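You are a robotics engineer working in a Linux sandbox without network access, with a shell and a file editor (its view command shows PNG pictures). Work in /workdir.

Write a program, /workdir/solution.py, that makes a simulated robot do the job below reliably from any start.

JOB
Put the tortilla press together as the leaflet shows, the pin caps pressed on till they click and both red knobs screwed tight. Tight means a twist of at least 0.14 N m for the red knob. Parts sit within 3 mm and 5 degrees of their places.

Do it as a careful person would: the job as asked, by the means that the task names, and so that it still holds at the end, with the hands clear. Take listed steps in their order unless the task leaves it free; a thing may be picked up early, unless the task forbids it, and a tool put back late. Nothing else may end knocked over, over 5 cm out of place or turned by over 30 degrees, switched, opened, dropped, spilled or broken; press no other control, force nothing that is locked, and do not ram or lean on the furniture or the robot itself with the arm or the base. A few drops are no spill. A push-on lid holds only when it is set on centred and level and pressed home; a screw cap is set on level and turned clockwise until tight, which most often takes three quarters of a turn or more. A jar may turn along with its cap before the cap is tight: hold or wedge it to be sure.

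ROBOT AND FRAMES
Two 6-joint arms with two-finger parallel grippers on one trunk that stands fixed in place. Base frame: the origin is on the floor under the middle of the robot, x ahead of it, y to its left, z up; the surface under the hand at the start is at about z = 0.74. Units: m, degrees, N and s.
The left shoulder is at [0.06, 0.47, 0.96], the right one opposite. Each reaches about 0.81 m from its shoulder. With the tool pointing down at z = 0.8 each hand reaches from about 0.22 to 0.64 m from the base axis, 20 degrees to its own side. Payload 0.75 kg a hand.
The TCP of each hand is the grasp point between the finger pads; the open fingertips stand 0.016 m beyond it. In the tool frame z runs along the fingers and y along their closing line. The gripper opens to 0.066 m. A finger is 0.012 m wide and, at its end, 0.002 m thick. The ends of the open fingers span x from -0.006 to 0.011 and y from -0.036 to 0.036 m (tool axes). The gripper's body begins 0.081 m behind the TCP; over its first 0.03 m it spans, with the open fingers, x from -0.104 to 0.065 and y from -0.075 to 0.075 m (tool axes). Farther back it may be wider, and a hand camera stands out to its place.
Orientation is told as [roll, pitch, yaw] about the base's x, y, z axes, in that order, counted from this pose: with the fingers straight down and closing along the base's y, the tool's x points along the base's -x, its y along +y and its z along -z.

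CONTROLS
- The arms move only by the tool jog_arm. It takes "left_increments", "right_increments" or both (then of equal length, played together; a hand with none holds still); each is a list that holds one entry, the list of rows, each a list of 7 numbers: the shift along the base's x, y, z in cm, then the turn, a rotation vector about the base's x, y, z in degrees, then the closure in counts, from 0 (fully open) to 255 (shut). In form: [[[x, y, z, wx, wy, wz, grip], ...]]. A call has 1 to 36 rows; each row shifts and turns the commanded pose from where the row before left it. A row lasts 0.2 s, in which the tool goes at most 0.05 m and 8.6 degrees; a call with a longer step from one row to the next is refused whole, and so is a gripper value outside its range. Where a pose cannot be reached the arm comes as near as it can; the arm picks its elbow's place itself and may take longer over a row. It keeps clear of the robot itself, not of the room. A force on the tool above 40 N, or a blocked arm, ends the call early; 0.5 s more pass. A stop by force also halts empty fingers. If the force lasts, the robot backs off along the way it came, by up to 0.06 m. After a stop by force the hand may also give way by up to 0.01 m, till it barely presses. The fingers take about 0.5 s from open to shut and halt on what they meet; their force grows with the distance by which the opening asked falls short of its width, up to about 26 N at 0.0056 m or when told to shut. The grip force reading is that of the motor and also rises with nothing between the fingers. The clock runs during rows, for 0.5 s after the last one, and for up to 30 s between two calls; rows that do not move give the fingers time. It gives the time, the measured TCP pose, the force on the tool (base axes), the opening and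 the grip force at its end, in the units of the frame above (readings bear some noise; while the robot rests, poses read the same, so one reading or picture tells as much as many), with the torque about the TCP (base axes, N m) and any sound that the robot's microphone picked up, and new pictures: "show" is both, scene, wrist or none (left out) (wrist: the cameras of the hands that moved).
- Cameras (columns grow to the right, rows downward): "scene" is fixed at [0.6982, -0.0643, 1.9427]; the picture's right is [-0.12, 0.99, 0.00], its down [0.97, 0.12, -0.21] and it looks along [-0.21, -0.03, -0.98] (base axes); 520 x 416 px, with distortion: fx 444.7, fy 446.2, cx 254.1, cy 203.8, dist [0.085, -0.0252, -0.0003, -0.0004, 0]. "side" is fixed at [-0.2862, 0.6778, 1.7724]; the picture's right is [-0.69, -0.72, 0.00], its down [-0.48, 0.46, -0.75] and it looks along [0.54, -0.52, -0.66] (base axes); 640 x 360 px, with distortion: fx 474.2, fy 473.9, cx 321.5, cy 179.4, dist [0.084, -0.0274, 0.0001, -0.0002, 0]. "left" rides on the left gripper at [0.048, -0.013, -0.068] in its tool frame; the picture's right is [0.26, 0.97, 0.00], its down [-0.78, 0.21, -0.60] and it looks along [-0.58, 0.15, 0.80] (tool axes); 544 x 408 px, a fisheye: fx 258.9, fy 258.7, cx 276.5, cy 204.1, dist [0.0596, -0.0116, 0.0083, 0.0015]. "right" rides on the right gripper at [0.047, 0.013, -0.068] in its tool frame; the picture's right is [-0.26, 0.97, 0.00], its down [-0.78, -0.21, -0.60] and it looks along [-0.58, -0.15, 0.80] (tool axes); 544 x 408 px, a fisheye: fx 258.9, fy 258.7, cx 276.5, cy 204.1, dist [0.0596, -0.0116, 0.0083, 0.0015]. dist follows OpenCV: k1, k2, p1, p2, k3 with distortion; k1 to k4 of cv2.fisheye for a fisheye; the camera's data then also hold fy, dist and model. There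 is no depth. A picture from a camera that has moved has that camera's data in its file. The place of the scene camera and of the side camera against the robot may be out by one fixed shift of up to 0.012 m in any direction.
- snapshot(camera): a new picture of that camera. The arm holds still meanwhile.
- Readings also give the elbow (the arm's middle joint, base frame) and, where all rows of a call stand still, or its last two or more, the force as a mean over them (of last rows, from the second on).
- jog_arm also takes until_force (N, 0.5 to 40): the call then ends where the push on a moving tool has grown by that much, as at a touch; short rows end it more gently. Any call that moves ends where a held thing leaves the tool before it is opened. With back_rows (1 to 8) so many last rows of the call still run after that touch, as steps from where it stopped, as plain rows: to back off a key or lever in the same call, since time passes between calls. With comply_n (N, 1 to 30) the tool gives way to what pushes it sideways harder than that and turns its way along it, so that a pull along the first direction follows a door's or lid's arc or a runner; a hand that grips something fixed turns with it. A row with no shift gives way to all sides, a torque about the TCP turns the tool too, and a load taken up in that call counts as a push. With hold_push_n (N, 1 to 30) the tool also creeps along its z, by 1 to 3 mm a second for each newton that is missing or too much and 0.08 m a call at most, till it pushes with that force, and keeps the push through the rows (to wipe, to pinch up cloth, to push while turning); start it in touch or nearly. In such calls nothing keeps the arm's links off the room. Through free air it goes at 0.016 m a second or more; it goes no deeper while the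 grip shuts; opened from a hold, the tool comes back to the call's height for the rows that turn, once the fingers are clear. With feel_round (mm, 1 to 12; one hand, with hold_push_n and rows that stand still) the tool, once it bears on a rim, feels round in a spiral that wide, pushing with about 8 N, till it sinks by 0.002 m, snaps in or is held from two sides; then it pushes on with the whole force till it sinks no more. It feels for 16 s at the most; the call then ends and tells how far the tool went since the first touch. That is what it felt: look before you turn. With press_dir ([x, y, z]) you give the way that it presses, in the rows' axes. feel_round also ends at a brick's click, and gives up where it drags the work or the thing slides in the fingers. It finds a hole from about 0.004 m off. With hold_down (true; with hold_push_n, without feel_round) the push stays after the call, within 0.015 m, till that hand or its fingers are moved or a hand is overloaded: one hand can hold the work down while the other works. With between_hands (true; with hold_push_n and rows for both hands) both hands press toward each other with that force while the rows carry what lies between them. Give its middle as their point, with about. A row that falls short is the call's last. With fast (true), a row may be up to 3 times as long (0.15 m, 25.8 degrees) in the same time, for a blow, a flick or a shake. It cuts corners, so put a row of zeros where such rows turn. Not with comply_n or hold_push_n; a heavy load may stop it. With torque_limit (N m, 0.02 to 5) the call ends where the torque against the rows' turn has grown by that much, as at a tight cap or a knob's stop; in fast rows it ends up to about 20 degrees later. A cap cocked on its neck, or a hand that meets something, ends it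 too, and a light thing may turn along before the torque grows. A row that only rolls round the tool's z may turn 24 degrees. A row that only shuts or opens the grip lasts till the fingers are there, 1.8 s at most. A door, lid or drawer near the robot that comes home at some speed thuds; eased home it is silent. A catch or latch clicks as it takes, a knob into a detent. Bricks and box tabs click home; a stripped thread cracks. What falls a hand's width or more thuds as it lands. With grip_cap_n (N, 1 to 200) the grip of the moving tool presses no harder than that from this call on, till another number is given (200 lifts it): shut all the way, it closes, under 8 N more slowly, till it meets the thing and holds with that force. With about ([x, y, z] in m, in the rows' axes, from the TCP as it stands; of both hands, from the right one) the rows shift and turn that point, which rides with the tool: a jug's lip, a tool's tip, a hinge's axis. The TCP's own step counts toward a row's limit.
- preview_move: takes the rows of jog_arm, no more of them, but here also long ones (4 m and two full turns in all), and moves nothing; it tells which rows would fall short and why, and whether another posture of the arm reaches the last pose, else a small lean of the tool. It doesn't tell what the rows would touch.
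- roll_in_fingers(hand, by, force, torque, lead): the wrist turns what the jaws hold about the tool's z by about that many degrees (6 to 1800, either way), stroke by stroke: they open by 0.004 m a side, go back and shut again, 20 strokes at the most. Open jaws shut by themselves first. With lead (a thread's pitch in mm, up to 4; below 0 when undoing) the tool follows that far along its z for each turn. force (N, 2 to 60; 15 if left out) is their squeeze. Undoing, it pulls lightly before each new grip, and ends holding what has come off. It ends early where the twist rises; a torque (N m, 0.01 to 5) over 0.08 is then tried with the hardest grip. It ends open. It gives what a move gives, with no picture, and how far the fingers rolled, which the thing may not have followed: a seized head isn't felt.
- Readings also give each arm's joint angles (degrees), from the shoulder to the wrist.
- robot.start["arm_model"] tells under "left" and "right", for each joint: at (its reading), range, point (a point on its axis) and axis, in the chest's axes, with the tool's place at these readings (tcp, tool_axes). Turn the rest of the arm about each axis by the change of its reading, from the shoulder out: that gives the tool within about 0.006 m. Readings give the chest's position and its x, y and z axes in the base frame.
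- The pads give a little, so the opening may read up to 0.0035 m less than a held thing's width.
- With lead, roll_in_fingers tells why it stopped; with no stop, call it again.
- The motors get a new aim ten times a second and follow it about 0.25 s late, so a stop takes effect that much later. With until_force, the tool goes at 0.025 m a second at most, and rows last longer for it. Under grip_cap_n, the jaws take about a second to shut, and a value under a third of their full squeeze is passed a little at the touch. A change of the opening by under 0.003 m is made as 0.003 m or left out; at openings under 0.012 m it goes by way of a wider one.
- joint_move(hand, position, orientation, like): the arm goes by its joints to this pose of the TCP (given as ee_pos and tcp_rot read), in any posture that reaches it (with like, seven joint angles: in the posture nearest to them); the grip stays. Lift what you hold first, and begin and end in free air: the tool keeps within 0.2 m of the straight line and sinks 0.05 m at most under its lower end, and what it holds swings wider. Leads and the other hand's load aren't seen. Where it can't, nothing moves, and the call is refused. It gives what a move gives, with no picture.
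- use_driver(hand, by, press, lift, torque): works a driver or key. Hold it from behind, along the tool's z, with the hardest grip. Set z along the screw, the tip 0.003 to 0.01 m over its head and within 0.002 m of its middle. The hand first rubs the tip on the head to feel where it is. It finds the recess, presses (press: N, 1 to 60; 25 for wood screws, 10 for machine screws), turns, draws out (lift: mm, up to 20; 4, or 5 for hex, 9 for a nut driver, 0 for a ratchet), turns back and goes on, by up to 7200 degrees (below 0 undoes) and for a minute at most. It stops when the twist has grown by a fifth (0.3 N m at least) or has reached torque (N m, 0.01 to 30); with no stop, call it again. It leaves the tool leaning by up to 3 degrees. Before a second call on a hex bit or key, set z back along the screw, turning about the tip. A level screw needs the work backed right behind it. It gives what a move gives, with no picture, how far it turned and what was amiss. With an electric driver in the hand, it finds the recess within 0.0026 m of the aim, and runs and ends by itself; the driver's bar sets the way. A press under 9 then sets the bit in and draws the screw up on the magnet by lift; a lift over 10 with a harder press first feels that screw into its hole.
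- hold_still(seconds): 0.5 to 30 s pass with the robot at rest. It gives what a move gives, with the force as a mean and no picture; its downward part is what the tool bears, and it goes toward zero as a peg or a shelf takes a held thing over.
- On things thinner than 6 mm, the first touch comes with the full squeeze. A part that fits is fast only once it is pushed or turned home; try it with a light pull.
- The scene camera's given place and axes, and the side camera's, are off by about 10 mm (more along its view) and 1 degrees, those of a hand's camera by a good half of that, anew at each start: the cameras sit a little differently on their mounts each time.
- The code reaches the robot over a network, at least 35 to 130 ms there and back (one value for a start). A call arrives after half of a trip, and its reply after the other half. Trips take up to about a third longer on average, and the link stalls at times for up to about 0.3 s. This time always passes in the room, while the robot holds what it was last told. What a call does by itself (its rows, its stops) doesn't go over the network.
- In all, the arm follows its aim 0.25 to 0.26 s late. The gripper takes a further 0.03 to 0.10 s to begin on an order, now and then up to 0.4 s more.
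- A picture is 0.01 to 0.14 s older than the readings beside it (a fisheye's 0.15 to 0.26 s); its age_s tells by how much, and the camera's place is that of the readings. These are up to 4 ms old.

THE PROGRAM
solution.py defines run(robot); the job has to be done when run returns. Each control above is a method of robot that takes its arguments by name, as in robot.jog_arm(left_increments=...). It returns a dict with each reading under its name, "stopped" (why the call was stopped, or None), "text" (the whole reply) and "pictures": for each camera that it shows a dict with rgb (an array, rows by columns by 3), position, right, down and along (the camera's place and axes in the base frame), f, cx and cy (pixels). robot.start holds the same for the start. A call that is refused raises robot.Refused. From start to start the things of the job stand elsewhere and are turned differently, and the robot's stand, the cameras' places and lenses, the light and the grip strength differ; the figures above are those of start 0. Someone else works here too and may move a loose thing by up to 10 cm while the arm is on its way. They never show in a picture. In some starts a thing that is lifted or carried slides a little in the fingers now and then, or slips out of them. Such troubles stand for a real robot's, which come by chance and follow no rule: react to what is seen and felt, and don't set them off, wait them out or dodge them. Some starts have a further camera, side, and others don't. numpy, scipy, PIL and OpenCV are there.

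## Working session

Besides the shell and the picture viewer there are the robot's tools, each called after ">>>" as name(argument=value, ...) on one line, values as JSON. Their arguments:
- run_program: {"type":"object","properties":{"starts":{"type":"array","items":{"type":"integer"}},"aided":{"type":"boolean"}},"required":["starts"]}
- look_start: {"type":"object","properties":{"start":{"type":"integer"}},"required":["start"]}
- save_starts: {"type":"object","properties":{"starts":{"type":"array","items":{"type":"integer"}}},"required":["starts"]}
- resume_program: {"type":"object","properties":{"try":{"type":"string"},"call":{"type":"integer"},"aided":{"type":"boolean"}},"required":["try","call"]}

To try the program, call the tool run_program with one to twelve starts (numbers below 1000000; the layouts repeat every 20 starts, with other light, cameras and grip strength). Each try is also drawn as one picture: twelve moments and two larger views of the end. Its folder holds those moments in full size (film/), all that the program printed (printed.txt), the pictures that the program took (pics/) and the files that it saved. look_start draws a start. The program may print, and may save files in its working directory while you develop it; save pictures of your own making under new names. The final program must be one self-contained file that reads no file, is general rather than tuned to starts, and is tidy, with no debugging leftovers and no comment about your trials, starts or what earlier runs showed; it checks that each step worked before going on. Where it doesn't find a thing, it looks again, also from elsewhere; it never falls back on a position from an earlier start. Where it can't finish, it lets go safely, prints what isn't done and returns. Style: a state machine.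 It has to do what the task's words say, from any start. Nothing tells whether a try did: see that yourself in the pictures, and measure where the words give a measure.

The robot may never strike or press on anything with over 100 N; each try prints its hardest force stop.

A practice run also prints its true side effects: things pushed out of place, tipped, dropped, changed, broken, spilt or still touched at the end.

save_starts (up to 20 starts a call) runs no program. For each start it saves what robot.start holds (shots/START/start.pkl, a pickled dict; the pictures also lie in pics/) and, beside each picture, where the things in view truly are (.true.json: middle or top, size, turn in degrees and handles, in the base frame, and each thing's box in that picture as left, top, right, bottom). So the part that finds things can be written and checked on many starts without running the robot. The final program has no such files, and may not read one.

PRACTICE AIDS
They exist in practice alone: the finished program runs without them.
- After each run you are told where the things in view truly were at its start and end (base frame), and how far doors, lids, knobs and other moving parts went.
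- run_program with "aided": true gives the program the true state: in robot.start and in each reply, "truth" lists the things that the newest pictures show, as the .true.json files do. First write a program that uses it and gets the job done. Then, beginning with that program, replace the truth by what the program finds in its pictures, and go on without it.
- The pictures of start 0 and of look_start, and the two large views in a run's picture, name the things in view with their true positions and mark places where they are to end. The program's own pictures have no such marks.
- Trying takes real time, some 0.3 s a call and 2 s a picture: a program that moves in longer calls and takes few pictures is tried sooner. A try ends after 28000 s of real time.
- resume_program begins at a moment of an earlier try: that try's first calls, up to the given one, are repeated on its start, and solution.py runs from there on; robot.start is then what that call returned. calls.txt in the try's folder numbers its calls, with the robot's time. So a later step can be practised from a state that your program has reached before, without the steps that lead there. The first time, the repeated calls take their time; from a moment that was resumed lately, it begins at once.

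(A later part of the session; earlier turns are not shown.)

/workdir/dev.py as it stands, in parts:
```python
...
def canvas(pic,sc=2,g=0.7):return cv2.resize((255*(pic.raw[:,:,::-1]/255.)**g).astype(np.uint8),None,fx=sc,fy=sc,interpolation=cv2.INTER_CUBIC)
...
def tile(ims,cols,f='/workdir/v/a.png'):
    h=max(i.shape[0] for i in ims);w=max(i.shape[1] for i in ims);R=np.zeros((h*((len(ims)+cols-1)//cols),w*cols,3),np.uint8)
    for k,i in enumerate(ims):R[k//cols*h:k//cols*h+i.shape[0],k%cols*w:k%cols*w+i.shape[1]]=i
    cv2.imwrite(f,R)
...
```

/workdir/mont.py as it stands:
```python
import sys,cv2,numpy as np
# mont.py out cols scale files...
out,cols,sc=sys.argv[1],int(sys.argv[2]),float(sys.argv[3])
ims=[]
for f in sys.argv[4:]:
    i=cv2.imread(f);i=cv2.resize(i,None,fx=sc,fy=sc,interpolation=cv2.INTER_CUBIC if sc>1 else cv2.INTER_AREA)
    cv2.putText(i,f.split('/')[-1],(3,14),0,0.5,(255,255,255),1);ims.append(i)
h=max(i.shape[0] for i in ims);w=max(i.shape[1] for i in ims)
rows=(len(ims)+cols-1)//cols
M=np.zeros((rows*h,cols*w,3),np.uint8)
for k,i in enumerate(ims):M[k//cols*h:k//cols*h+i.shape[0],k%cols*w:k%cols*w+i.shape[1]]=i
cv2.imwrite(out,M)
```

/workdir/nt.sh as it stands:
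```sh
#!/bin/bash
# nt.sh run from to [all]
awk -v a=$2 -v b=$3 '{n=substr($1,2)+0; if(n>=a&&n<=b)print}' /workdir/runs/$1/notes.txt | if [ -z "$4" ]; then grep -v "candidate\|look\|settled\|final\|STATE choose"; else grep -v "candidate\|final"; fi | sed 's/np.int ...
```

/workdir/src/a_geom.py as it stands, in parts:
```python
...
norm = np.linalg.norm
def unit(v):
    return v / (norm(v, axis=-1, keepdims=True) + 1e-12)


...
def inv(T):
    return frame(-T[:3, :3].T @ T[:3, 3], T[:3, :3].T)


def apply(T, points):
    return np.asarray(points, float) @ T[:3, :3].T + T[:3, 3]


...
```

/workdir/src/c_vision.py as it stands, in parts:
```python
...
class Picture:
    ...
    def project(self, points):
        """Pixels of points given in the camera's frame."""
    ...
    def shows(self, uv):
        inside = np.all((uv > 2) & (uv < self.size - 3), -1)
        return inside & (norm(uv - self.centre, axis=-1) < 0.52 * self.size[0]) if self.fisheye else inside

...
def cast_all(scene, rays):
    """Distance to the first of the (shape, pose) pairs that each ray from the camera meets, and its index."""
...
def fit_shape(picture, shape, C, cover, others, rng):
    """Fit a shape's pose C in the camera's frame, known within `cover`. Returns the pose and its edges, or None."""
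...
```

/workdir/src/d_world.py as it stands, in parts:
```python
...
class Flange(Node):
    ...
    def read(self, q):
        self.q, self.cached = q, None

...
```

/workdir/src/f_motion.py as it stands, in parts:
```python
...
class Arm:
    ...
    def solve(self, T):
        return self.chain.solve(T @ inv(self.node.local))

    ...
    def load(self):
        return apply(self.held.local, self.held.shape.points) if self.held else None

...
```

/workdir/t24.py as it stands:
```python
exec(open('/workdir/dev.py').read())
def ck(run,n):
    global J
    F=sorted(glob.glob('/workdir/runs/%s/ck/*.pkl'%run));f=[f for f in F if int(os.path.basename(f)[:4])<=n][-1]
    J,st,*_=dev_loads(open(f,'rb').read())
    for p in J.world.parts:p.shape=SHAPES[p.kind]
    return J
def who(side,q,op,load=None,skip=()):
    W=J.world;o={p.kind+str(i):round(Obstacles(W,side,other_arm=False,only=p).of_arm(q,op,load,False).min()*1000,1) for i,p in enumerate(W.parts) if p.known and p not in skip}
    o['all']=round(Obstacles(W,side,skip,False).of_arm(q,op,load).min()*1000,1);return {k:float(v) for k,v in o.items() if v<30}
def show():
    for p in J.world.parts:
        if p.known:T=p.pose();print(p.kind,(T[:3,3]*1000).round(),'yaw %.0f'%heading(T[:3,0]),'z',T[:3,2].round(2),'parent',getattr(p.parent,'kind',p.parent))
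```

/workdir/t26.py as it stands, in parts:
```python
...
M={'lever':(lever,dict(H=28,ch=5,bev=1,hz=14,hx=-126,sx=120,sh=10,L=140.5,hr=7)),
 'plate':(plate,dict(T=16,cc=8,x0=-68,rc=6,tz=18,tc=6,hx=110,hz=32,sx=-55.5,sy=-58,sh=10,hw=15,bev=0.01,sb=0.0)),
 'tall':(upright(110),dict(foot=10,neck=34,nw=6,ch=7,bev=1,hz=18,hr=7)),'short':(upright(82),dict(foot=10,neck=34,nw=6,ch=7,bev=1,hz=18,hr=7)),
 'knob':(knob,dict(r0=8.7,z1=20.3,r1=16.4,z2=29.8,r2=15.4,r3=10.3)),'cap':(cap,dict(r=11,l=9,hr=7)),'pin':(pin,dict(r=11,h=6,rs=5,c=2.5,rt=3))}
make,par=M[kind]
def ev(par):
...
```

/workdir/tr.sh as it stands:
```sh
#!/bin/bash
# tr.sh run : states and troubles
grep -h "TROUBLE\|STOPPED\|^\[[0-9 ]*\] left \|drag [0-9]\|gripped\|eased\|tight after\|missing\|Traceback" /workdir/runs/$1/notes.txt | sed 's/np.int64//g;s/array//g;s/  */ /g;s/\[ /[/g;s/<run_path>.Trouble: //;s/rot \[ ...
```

View /workdir/v/a.png

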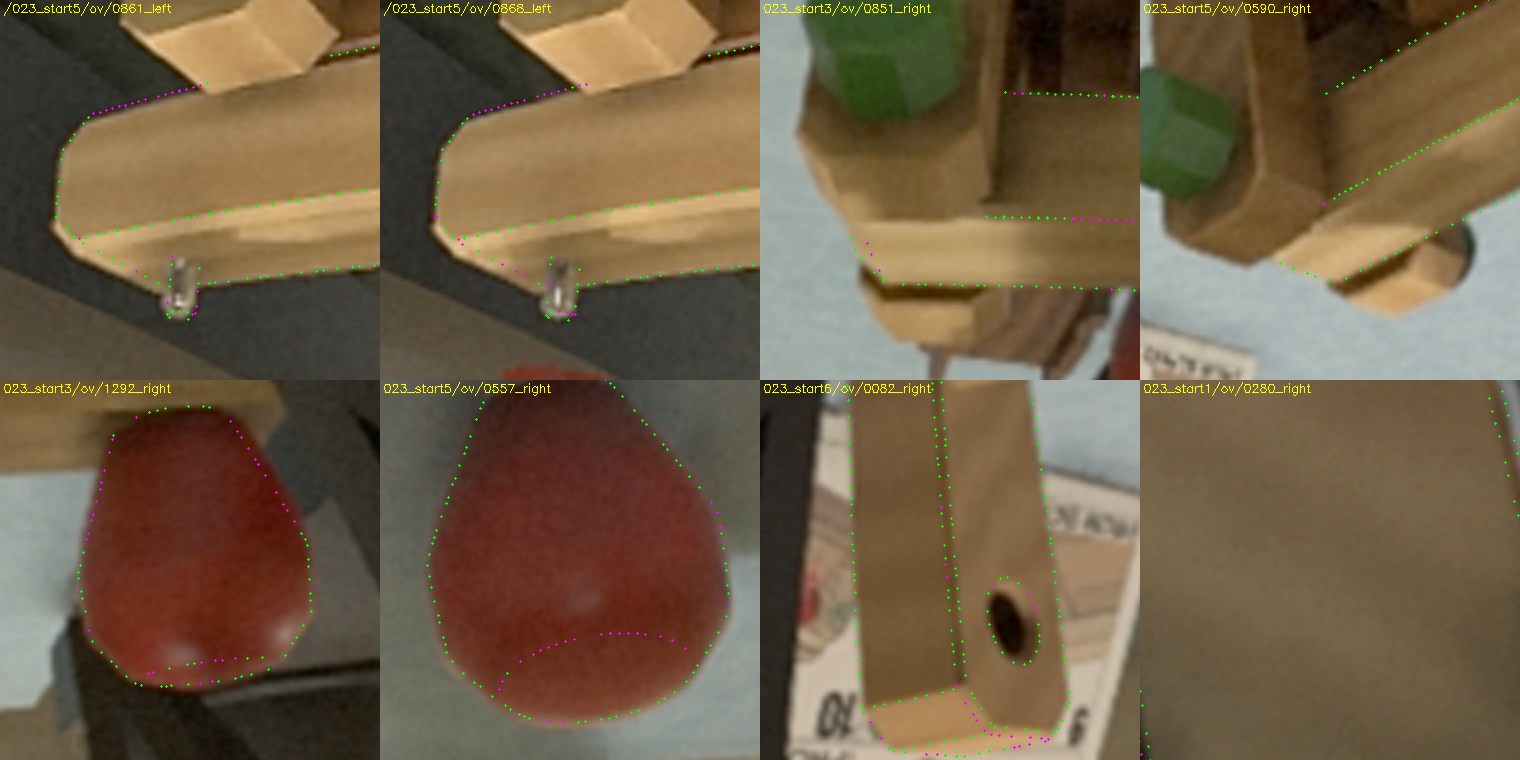

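```bash
cd /workdir && export OMP_NUM_THREADS=1 && python3 - <<'E'
src=open('t26.py').read().split("make,par=M[kind]")[0]
import sys
ims=[]
for kind,n,par,pick in (('lever',70,dict(H=26,ch=6,bev=0.05,hz=13,hx=-126,sx=120,sh=12,L=140.5,hr=7),8),):
    sys.argv=['',kind,str(n)];exec(src)
    make,p0=M[kind];sh=make(**{**p0,**par});R=[]
    for pic,C,cover,oth,f in S:
        C2,e=fit_shape(pic,sh,C,cover,oth,np.random.default_rng(0))
        eye=inv(C2)[:3,3]-[-.126,0,.013];v=unit(eye)
        h=apply(C2,[[-.126,np.sign(v[1])*.015,0.013]])
        if pic.shows(pic.project(h)).all() and cast_all(oth,unit(h))[0][0]>norm(h):R.append((abs(v[1])/norm(eye),pic,C2,e,f))
    R.sort(key=lambda r:-r[0])
    for _,pic,C2,e,f in R[:pick]:
        sc=4;im=canvas(pic,sc);uv=pic.project(apply(C2,e.points))
        for u,g in zip(uv,e.good):cv2.circle(im,(int((u[0]+.5)*sc),int((u[1]+.5)*sc)),1,(0,255,0) if g>.3 else (255,0,255),-1)
        c=pic.project(apply(C2,[-.115,0,0.013]))
        c=np.clip((c*sc).astype(int),[190,190],np.array(im.shape[1::-1])-190);im=im[c[1]-190:c[1]+190,c[0]-190:c[0]+190].copy();cv2.putText(im,f[-28:-4],(3,12),0,0.4,(0,255,255));ims.append(im)
tile(ims,4)
E
```

```text
lever 70
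```

View /workdir/v/a.png

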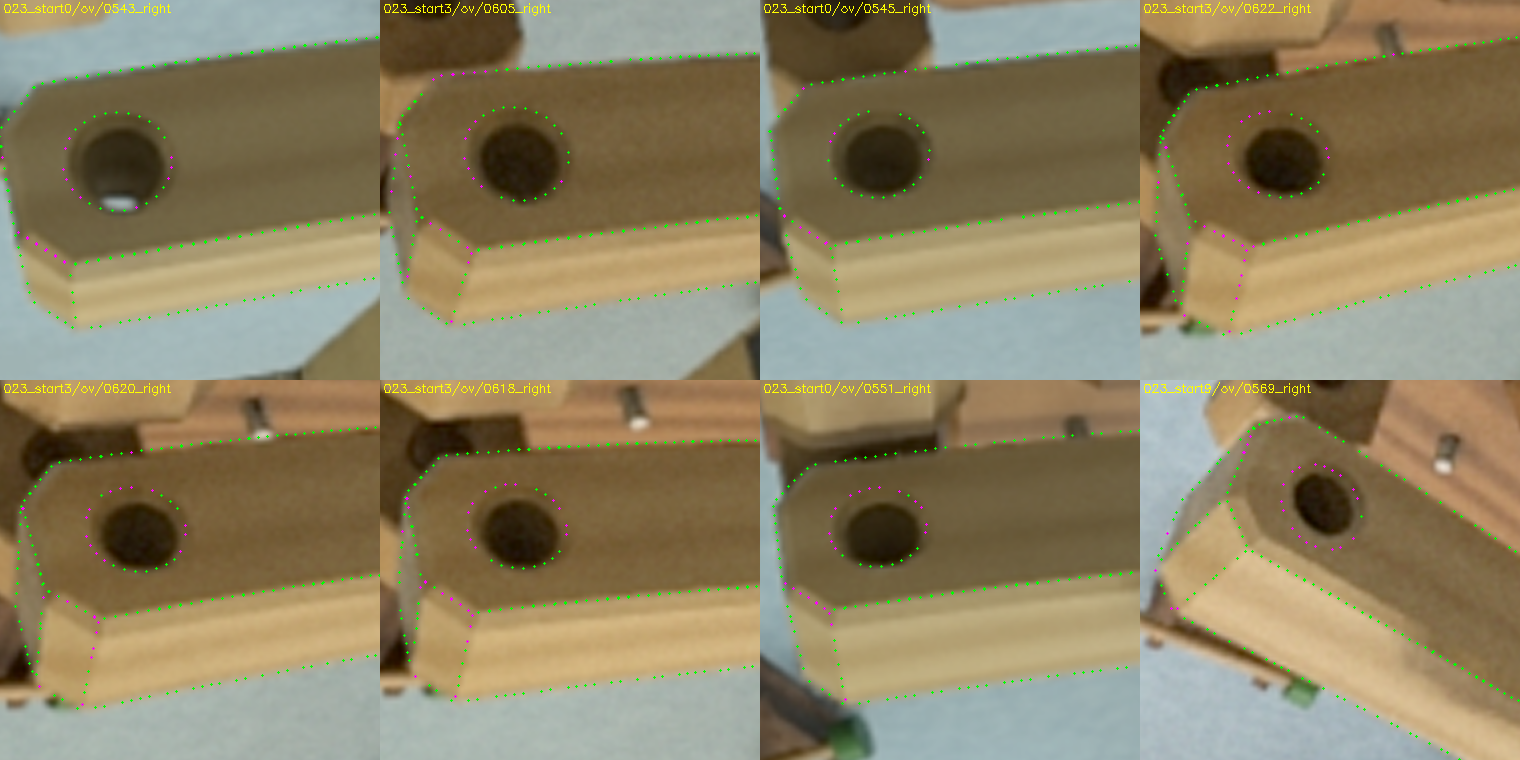

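```bash
cd /workdir && for s in 0 1; do W=130 ./tr.sh 023_start$s | grep -n "cap\|pin" | head -14; done; grep -h "press\|gripped cap\|eased" runs/023_start{3,4,5,9}/notes.txt | sed 's/rot \[[^]]*\] lead \[[^]]*\]//g;s/  */ /g;s/\[ /[/g' | awk '/gripped/{n=0} {n++; if(n>1)print}' | grep "press 3.0\|press 9.0\|press 13\|press 15\|press 17\|eased" | cut -c1-100 | head -32
```

```text
29:[402 684] gripped pin 20.7 
30:[450 750] left pin at [0.7 -2. 0.1] 
31:[459 770] gripped cap 21.3 
32:[467 787] gripped pin 20.7 
34:[500 824] left cap at [0.2 -1.2 -0. ] 
35:[504 830] left pin at [0. -0.9 0.1] 
41:[584 975] gripped pin 20.7 
42:[634 1042] left pin at [-0.7 -1.7 -0.2] 
43:[646 1068] gripped cap 21.3 
44:[654 1087] gripped pin 20.7 
45:[672 1105] TROUBLE the lever's cap doesn't go over its pin ['run', 'fit', 'fit_cap']
46:[676 1111] left pin at [-0.5 -8.7 0.1] 
47:[681 1118] TROUBLE the cap isn't where it was ['run', 'recover', 'free_hand', 'leave', 'sight']
48:[687 1136] TROUBLE the cap isn't where it was ['run', 'regrip', 'grab', 'reach_for', 'sight']
24:[416 650] gripped pin 20.6 
25:[459 708] left pin at [1.4 -0.7 0.1] 
26:[470 730] gripped cap 21.3 
27:[478 748] gripped pin 20.6 
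28:[498 767] TROUBLE the plate's cap doesn't go over its pin ['run', 'fit', 'fit_cap']
29:[502 773] left pin at [1. -4.1 0.1] 
30:[506 778] left cap at [0.2 3.1 -0.1] 
31:[516 801] gripped cap 21.3 
32:[524 813] gripped pin 20.6 
34:[543 837] TROUBLE the plate's cap won't click on ['run', 'fit', 'fit_cap']
35:[547 842] left pin at [0.8 -6.8 0.1] 
36:[568 882] gripped cap 21.3 
37:[576 899] gripped pin 20.6 
38:[594 916] TROUBLE the plate's cap doesn't go over its pin ['run', 'fit', 'fit_cap']
[549 856] press 3.0 at [1.1 4.6 1.3] at [-0.1 1.5 2.2] [-1.9, 5.6, -1.8] [2.8, 4.0, -2.2]
[551 859] press 9.0 at [0.4 1.8 0.5] at [-0.8 1.8 2.4] [-0.4, 13.0, -1.1] [0.6, -12.2, -2.9]
[556 865] eased at [0.5 -2.7 -0. ] at [-0.2 -1.9 0.3] [373.351 8.827]
[816 1307] press 3.0 at [0.8 0.3 0.8] at [0.5 0.8 0.3] [4.2, 0.9, 0.1] [5.3, 1.5, -5.5]
[818 1310] press 9.0 at [0.8 0.1 1.8] at [0.5 1.3 0.4] [-2.9, 11.0, -2.6] [-5.8, -14.1, -7.0]
[820 1313] press 13.0 at [0.8 -2.7 2.3] at [-0.1 0.6 0.1] [-0.5, 14.6, -3.0] [-1.8, -16.3, -7.7]
[824 1318] eased at [0. -3.9 1.2] at [0.3 -1.2 0. ] [372.793 7.861]
[447 706] press 3.0 at [1.3 5.1 0.6] at [0.6 0.4 2.2] [0.0, 4.4, -3.1] [3.0, 2.4, -2.6]
[449 709] press 9.0 at [-0.6 0.3 1.3] at [-0.3 0.1 2. ] [-2.4, 15.4, -2.6] [-1.9, -15.8, -3.3]
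[454 716] eased at [-0.6 -1.7 0.7] at [0.1 -0. 0.5] [367.26 2.406]
[352 528] press 3.0 at [0.8 5. 1. ] at [0.6 0.9 1.6] [-1.4, 4.3, -2.5] [3.9, 6.1, -5.0]
[354 531] press 9.0 at [-1. 2. 1.3] at [-0. 0.6 1.9] [-3.4, 14.7, -0.8] [-1.9, -14.4, -3.4]
[359 537] eased at [-0.2 -0.7 0.5] at [0.9 -0.9 0.7] [370.889 -9.58 ]
[533 830] press 3.0 at [0.4 1.8 0. ] at [-0.8 0.1 0.9] [-2.8, 7.4, 1.2] [7.7, 1.2, -3.0]
[535 833] press 9.0 at [-1.2 1.2 0.2] at [-1.6 -0.6 0.9] [2.6, 9.9, -3.3] [1.2, -10.0, -2.1]
[537 836] press 13.0 at [-0.4 0.9 0.5] at [-1.3 -0.6 1.3] [-4.0, 17.2, -5.4] [-2.4, -16.3, -2.2]
[538 837] press 15.0 at [-1.1 -0.7 1.8] at [-1.2 -1.1 1.3] [-1.6, 17.9, -5.4] [2.6, -15.7, -2.9]
[542 842] eased at [-0.6 0.2 0.7] at [-0.1 -0.3 -0.2] [370.71 -11.998]
[515 803] press 3.0 at [0.5 1.5 0.7] at [0.1 -0.5 1. ] [-2.1, 6.5, -2.4] [-1.6, -6.6, -1.1]
[517 806] press 9.0 at [-0.3 1.4 1.3] at [-0.5 -0.3 1.7] [-1.9, 13.8, -5.0] [1.1, -11.9, -4.3]
[522 812] eased at [0.8 -0.3 0.5] at [0.4 -0.8 0.3] [371.616 3.372]
```

```bash
cd /workdir && export OMP_NUM_THREADS=1 && W=140 ./nt.sh 023_start0 654 672 | sed 's/lead.*//' | head -14; W=140 ./nt.sh 023_start1 478 498 | sed 's/lead.*//' | head -14;  W=140 ./nt.sh 023_start1 524 543 | sed 's/lead.*\] at/ at/;s/lead \[[^]]*\]//' | head -24; ls runs/023_start1/ov | awk -F_ '$1>490 && $1<545' | tr '\n' ' '; ls runs/023_start0/ov | awk -F_ '$1>660 && $1<674' | tr '\n' ' '
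```

```text
[654 1087] gripped pin 20.7 force 26.2
[656 1088] feed 0.5 at [-0. -0.7 0. ] rot [0.4 0.3 -0.2] 
[657 1090] align cap 0 20.9 [-0.89 -2.368 -19.124 -1.568 -0.575 -0.97 ] []
[659 1092] align cap 1 0.8 [0.507 0.019 -0.348 -0.105 0.061 -0.242] []
[660 1093] align cap 0 9.4 [0.517 4.22 -8.117 -0.138 0.032 -0.243] []
[664 1097] align cap 1 0.8 [0.143 0.427 0.529 -0.064 -0.014 0.109] []
[666 1099] feed 0.5 at [0.2 17.4 -1.3] rot [-0.1 -0.2 -0.2] 
[668 1101] feed 0.5 at [0.1 12.3 -1.2] rot [0.1 -0. 0.1] 
[670 1103] feed 0.5 at [-1.6 11.8 -1.2] rot [0.3 -0.1 -0.3] 
[672 1105] feed 1.0 at [-1.8 11.6 -1.2] rot [0.3 -0.2 -0.4] 
[672 1105] TROUBLE <run_path>.Trouble: the lever's cap doesn't go over its pin ['run', 'fit', 'fit_cap']
[672 1105] == STATE recover
[478 748] gripped pin 20.6 force 33.0
[479 749] align cap 0 17.1 [1.268 -0.705 -14.924 -2.365 -0.285 0.291] []
[481 751] align cap 1 2.8 [-1.048 -2.112 -1.213 -0.177 -0.016 0.105] []
[482 752] align cap 0 9.7 [-1.278 1.671 -9.271 -0.164 -0.014 0.113] []
[488 757] align cap 1 0.7 [0.164 0.28 -0.329 0.29 0.075 -0.141] []
[490 759] feed 0.5 at [-0.4 15.8 1.4] rot [-0.1 -0.1 -0.4] 
[492 761] feed 0.5 at [-0.3 10.5 -0.1] rot [0.2 0. 0.2] 
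[494 763] feed 0.5 at [-0.7 8.1 -0. ] rot [0.3 0.3 0.1] 
[496 765] feed 0.5 at [-0.5 7.8 -0.1] rot [0.3 -0.5 0.2] 
[498 767] feed 1.0 at [-0.8 7.3 -0. ] rot [0.3 0. 0.5] 
[498 767] TROUBLE <run_path>.Trouble: the plate's cap doesn't go over its pin ['run', 'fit', 'fit_cap']
[498 767] == STATE recover
[524 813] gripped pin 20.6 force 33.0
[526 814] feed 0.5 at [0.2 -5. 0.4] rot [-1.2 -0.7 1. ]  [373.606 -3.583]
[528 816] shifted short left 0.61 0.7 -> 0.84 0.9 [1.136 0.101 0.014 -0.257 0.107 -0.278]
[528 816] feed 1.0 at [0.2 -5.1 0.4] rot [-0.8 -0.4 0.4]  [373.846 -3.873]
[529 818] press 3.0 at [-0.1 2.8 -0.3] rot [0.1 0.2 0.3]  at [0.1 -4.5 0.5] rot [0. 0. -0.]  [-0.8, 5.
[530 819] press 6.0 at [-0.7 3. 0.2] rot [0.1 0.2 0.4]  at [-0.3 -4.4 0.8] rot [0. 0. 0.2]  [-0.9, 13.
[531 821] press 9.0 at [-1.1 3. 0.4] rot [0.2 0.4 0.4]  at [-0.7 -4.6 1.1] rot [0.1 0.1 -0. ]  [-2.7, 
[532 822] press 11.0 at [-1.3 2.9 0.4] rot [0.3 0.7 0.6]  at [-1. -4.2 1.6] rot [0.1 0.2 -0.2]  [-3.5
[533 824] press 13.0 at [-0.9 2.2 0.7] rot [0.1 0.6 0.8]  at [-0.5 -4.4 1.6] rot [-0.2 -0.1 0. ]  [-2
[534 825] press 15.0 at [-1.2 1.8 0.6] rot [0.2 0.7 0.9]  at [-0.8 -4.2 1.6] rot [0. 0. -0.1]  [-2.7, 
[535 826] press 17.0 at [-0.9 0.6 0.7] rot [0.2 0.6 0.8]  at [-1. -3.8 2.3] rot [0.1 0.1 -0.2]  [-3.2
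[536 828] press 19.0 at [-1. -1.6 0.7] rot [0.3 0.6 0.6]  at [-1.5 -2.8 2.9] rot [-0.1 0.4 -0.2]  [-
[537 829] press 21.0 at [-1.4 -4.3 0.7] rot [0.2 0.6 0.8]  at [-1.3 -3. 3. ] rot [0. -0. -0.]  [-3.8,
[538 830] press 23.0 at [-0.9 -8.3 0.8] rot [0. 0.5 0.7]  at [-1.4 -2.8 2.8] rot [0.1 0.3 -0.1]  [-3
[539 832] press 15.0 at [-0.9 -9. 0.4] rot [0.2 0.4 0.2]  at [-1.8 -2.8 2.2] rot [0.1 0.2 -0.1]  [-2.
[540 833] press 6.9 at [-0.9 -9.1 0.5] rot [0. 0.2 0.2]  at [-1.7 -2.8 2. ] rot [0.2 0.1 -0.1]  [-0.
[541 835] press 0.0 at [-0.7 -9.2 0.1] rot [0.1 0.1 -0.1]  at [-1.5 -2.8 1.4] rot [0.3 0.2 -0. ]  [2
[542 835] shifted pin left 0.57 0.4 -> 0.95 2.4 [1.555 -3.1 -6.397 1.076 0.161 0.202]
[542 835] shifted cap right 0.47 1.4 -> 0.98 2.8 [1.076 3.785 0.728 15.123 -3.206 -1.636]
[542 835] eased at [-0.1 -0.6 -0.9] rot [-15.6 0.3 0.3]  at [0.7 -6.5 1.2] rot [-0.7 0.1 0.8]  [375.
[543 837] press -4.0 at [0.5 -1.1 -0.5] rot [-15.4 -0.2 0.2]  at [1.7 -6.8 0.7] rot [-0.8 0. 1.1]  [
[543 837] TROUBLE <run_path>.Trouble: the plate's cap won't click on ['run', 'fit', 'fit_cap']
[543 837] == STATE recover
0492_left.pkl 0492_right.pkl 0494_left.pkl 0494_right.pkl 0496_left.pkl 0496_right.pkl 0498_left.pkl 0498_right.pkl 0502_left.pkl 0506_right.pkl 0509_scene.pkl 0511_right.pkl 0513_right.pkl 0518_left.pkl 0520_left.pkl 0526_left.pkl 0528_left.pkl 0542_left.pkl 0542_right.pkl 0664_left.pkl 0664_right.pkl 0666_left.pkl 0666_right.pkl 0668_left.pkl 0668_right.pkl 0670_left.pkl 0670_right.pkl 0672_left.pkl 0672_right.pkl 
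```

```bash
cd /workdir && cat runs/023_start*/notes.txt | grep settled | awk '{print $5,$6}' | python3 -c "
import sys,numpy as np
a=np.array([list(map(float,l.split())) for l in sys.stdin])
for k in range(4):
    b=a[a[:,0]==k,1];print(k,len(b),np.percentile(b,[25,50,75,90,97]).round(1))
"; python3 - <<'E'
import json,math
L=json.load(open('/workdir/layouts.json'))
print([(round(t['centre'][0],2),round(t['centre'][1],2),round(math.hypot(t['centre'][0]-.06,abs(t['centre'][1])-.47),2)) for s in L for t in L[s] if t['name']=='pressing plate'])
E
python3 mont.py v/a.png 4 0.75 $(for s in 0 1 2 3 4 5 6 7; do ls shots/$s/pics/*scene.png | head -1; done)
```

```text
0 254 [0.8 1.2 1.6 2.1 2.4]
1 194 [0.8 1.1 1.6 2.3 3.3]
2 56 [0.8 1.  1.5 2.  2.9]
3 94 [1.1 1.6 2.3 3.8 9.4]
[(0.69, -0.44, 0.63), (0.65, -0.44, 0.59), (0.64, -0.48, 0.58), (0.54, -0.36, 0.49), (0.65, -0.45, 0.59), (0.55, -0.36, 0.5), (0.57, -0.33, 0.52), (0.61, -0.42, 0.55), (0.64, -0.46, 0.58), (0.64, -0.45, 0.58), (0.62, -0.45, 0.56), (0.61, -0.43, 0.55), (0.63, -0.51, 0.57), (0.65, -0.45, 0.59), (0.64, -0.46, 0.58), (0.67, -0.47, 0.61), (0.61, -0.45, 0.55), (0.68, -0.47, 0.62), (0.57, -0.43, 0.51), (0.59, -0.45, 0.54)]
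```

View /workdir/v/a.png

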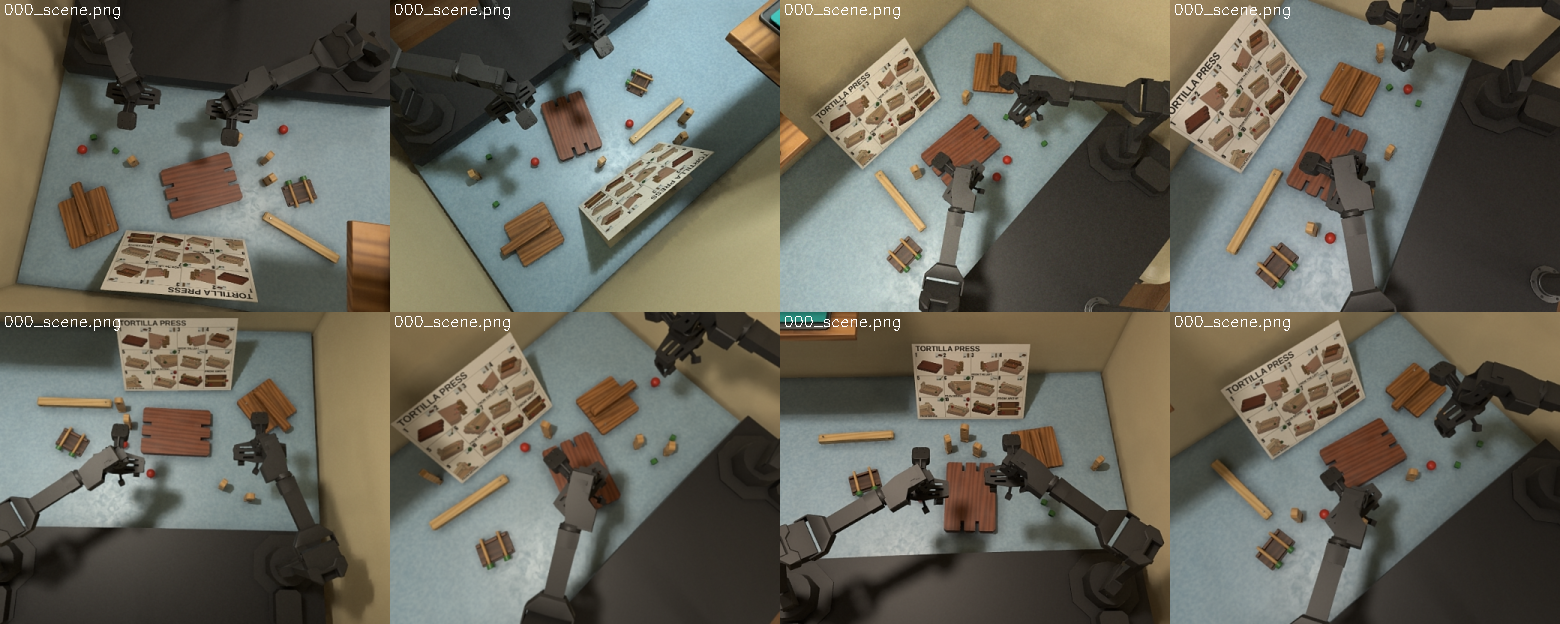

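```bash
cd /workdir && python3 - <<'E'
import json,numpy as np
A=np.zeros((3,3));b=np.zeros(3);R=[]
for s,uv in ((0,(464,298)),(1,(449,51)),(2,(39,193)),(6,(103,31))):
    c=json.load(open('shots/%d/pics/000_scene.json'%s));d=np.array(c['right'])*(uv[0]-c['cx'])/c['f']+np.array(c['down'])*(uv[1]-c['cy'])/c['f']+np.array(c['along']);d/=np.linalg.norm(d)
    M=np.eye(3)-np.outer(d,d);A+=M;b+=M@c['position'];R.append((M,np.array(c['position'])))
p=np.linalg.solve(A,b);print(p,[np.linalg.norm(M@(p-o)).round(3) for M,o in R])
E
```

```text
[0.64927638 0.23644061 1.29309354] [np.float64(0.008), np.float64(0.003), np.float64(0.014), np.float64(0.019)]
```

```bash
cd /workdir && export OMP_NUM_THREADS=1 && cat ed.py && cp -r src src_old6 && grep -h "\] knob at\|\] down at" runs/023_start{3,5}/notes.txt | cut -c1-60 | tail -22 && python3 - <<'E'
exec(open('/workdir/t24.py').read())
ck('023_start4',515);c=J.world.chains['left'];print(np.degrees(c.bend),c.upper,c.fore,c.hand)
E
```

```text
def sub(f,a,b,n=1):
    f='/workdir/src/'+f;s=open(f).read(); assert s.count(a)>=1,(f,a); assert n==0 or s.count(a)==1,('many',f,a); open(f,'w').write(s.replace(a,b))
def cut(f,a,b,new):
    """replace from the start of a up to (not including) b"""
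    f='/workdir/src/'+f;s=open(f).read();i=s.index(a);j=s.index(b,i+1) if b else len(s);open(f,'w').write(s[:i]+new+s[j:])
[1065 1703] down at [0.1 1.1 7.1] rot [ 0.2 -0.1 -0.1] lead 
[1066 1704] down at [0.4 0.9 6.9] rot [ 0.  -0.  -0.1] lead 
[1067 1704] knob at [0.5 1.  6.7] rot [ 0.  -0.1 -0.2] lead 
[255 386] down at [-0.3  0.2  1.6] rot [-0.1  0.1  0.5] lead
[256 387] down at [-0.2  0.2  1.5] rot [-0.1  0.1  0.5] lead
[423 652] down at [-1.2  0.7  3.4] rot [ 0.2  0.2 -0.1] lead
[424 654] down at [-1.3  0.8  3.4] rot [ 0.3  0.2 -0.1] lead
[599 949] down at [ 0.7  0.7 11.6] rot [0.2 0.2 0.1] lead [ 
[600 950] down at [ 1.9 -0.1  9.2] rot [-0.2 -0.1  0. ] lead
[601 951] down at [1.7 0.  9.1] rot [-0.2 -0.1  0. ] lead [1
[602 952] down at [1.7 0.1 9.1] rot [-0.1 -0.   0. ] lead [1
[603 953] knob at [ 2.1 -0.1  9.2] rot [-0.1 -0.   0.1] lead
[647 1020] down at [-0.4  1.2 11.3] rot [ 0.   0.2 -0.1] lea
[648 1021] down at [-0.1  1.2 10.9] rot [ 0.2 -0.  -0. ] lea
[649 1022] down at [ 1.3 -0.6  7.6] rot [-0.3 -0.1  0.4] lea
[650 1023] down at [ 0.8 -0.   7.6] rot [-0.1 -0.  -0.1] lea
[651 1023] down at [0.8 0.3 7.6] rot [ 0.3  0.2 -0.2] lead [
[652 1024] knob at [ 1.4 -0.   7.8] rot [ 0.3 -0.  -0.1] lea
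[873 1384] down at [-0.  -0.4  8.8] rot [-0.2  0.2 -0. ] lea
[874 1385] down at [ 0.  -1.   8.4] rot [-0.3  0.1  0.1] lea
[875 1386] down at [0.6 0.4 5.6] rot [ 0.  -0.1  0.1] lead [
[876 1386] knob at [0.4 0.  5.2] rot [ 0.  -0.1  0.1] lead [
11.224886043364108 0.30588041781062086 0.3000057332785492 0.19973254617112352
```

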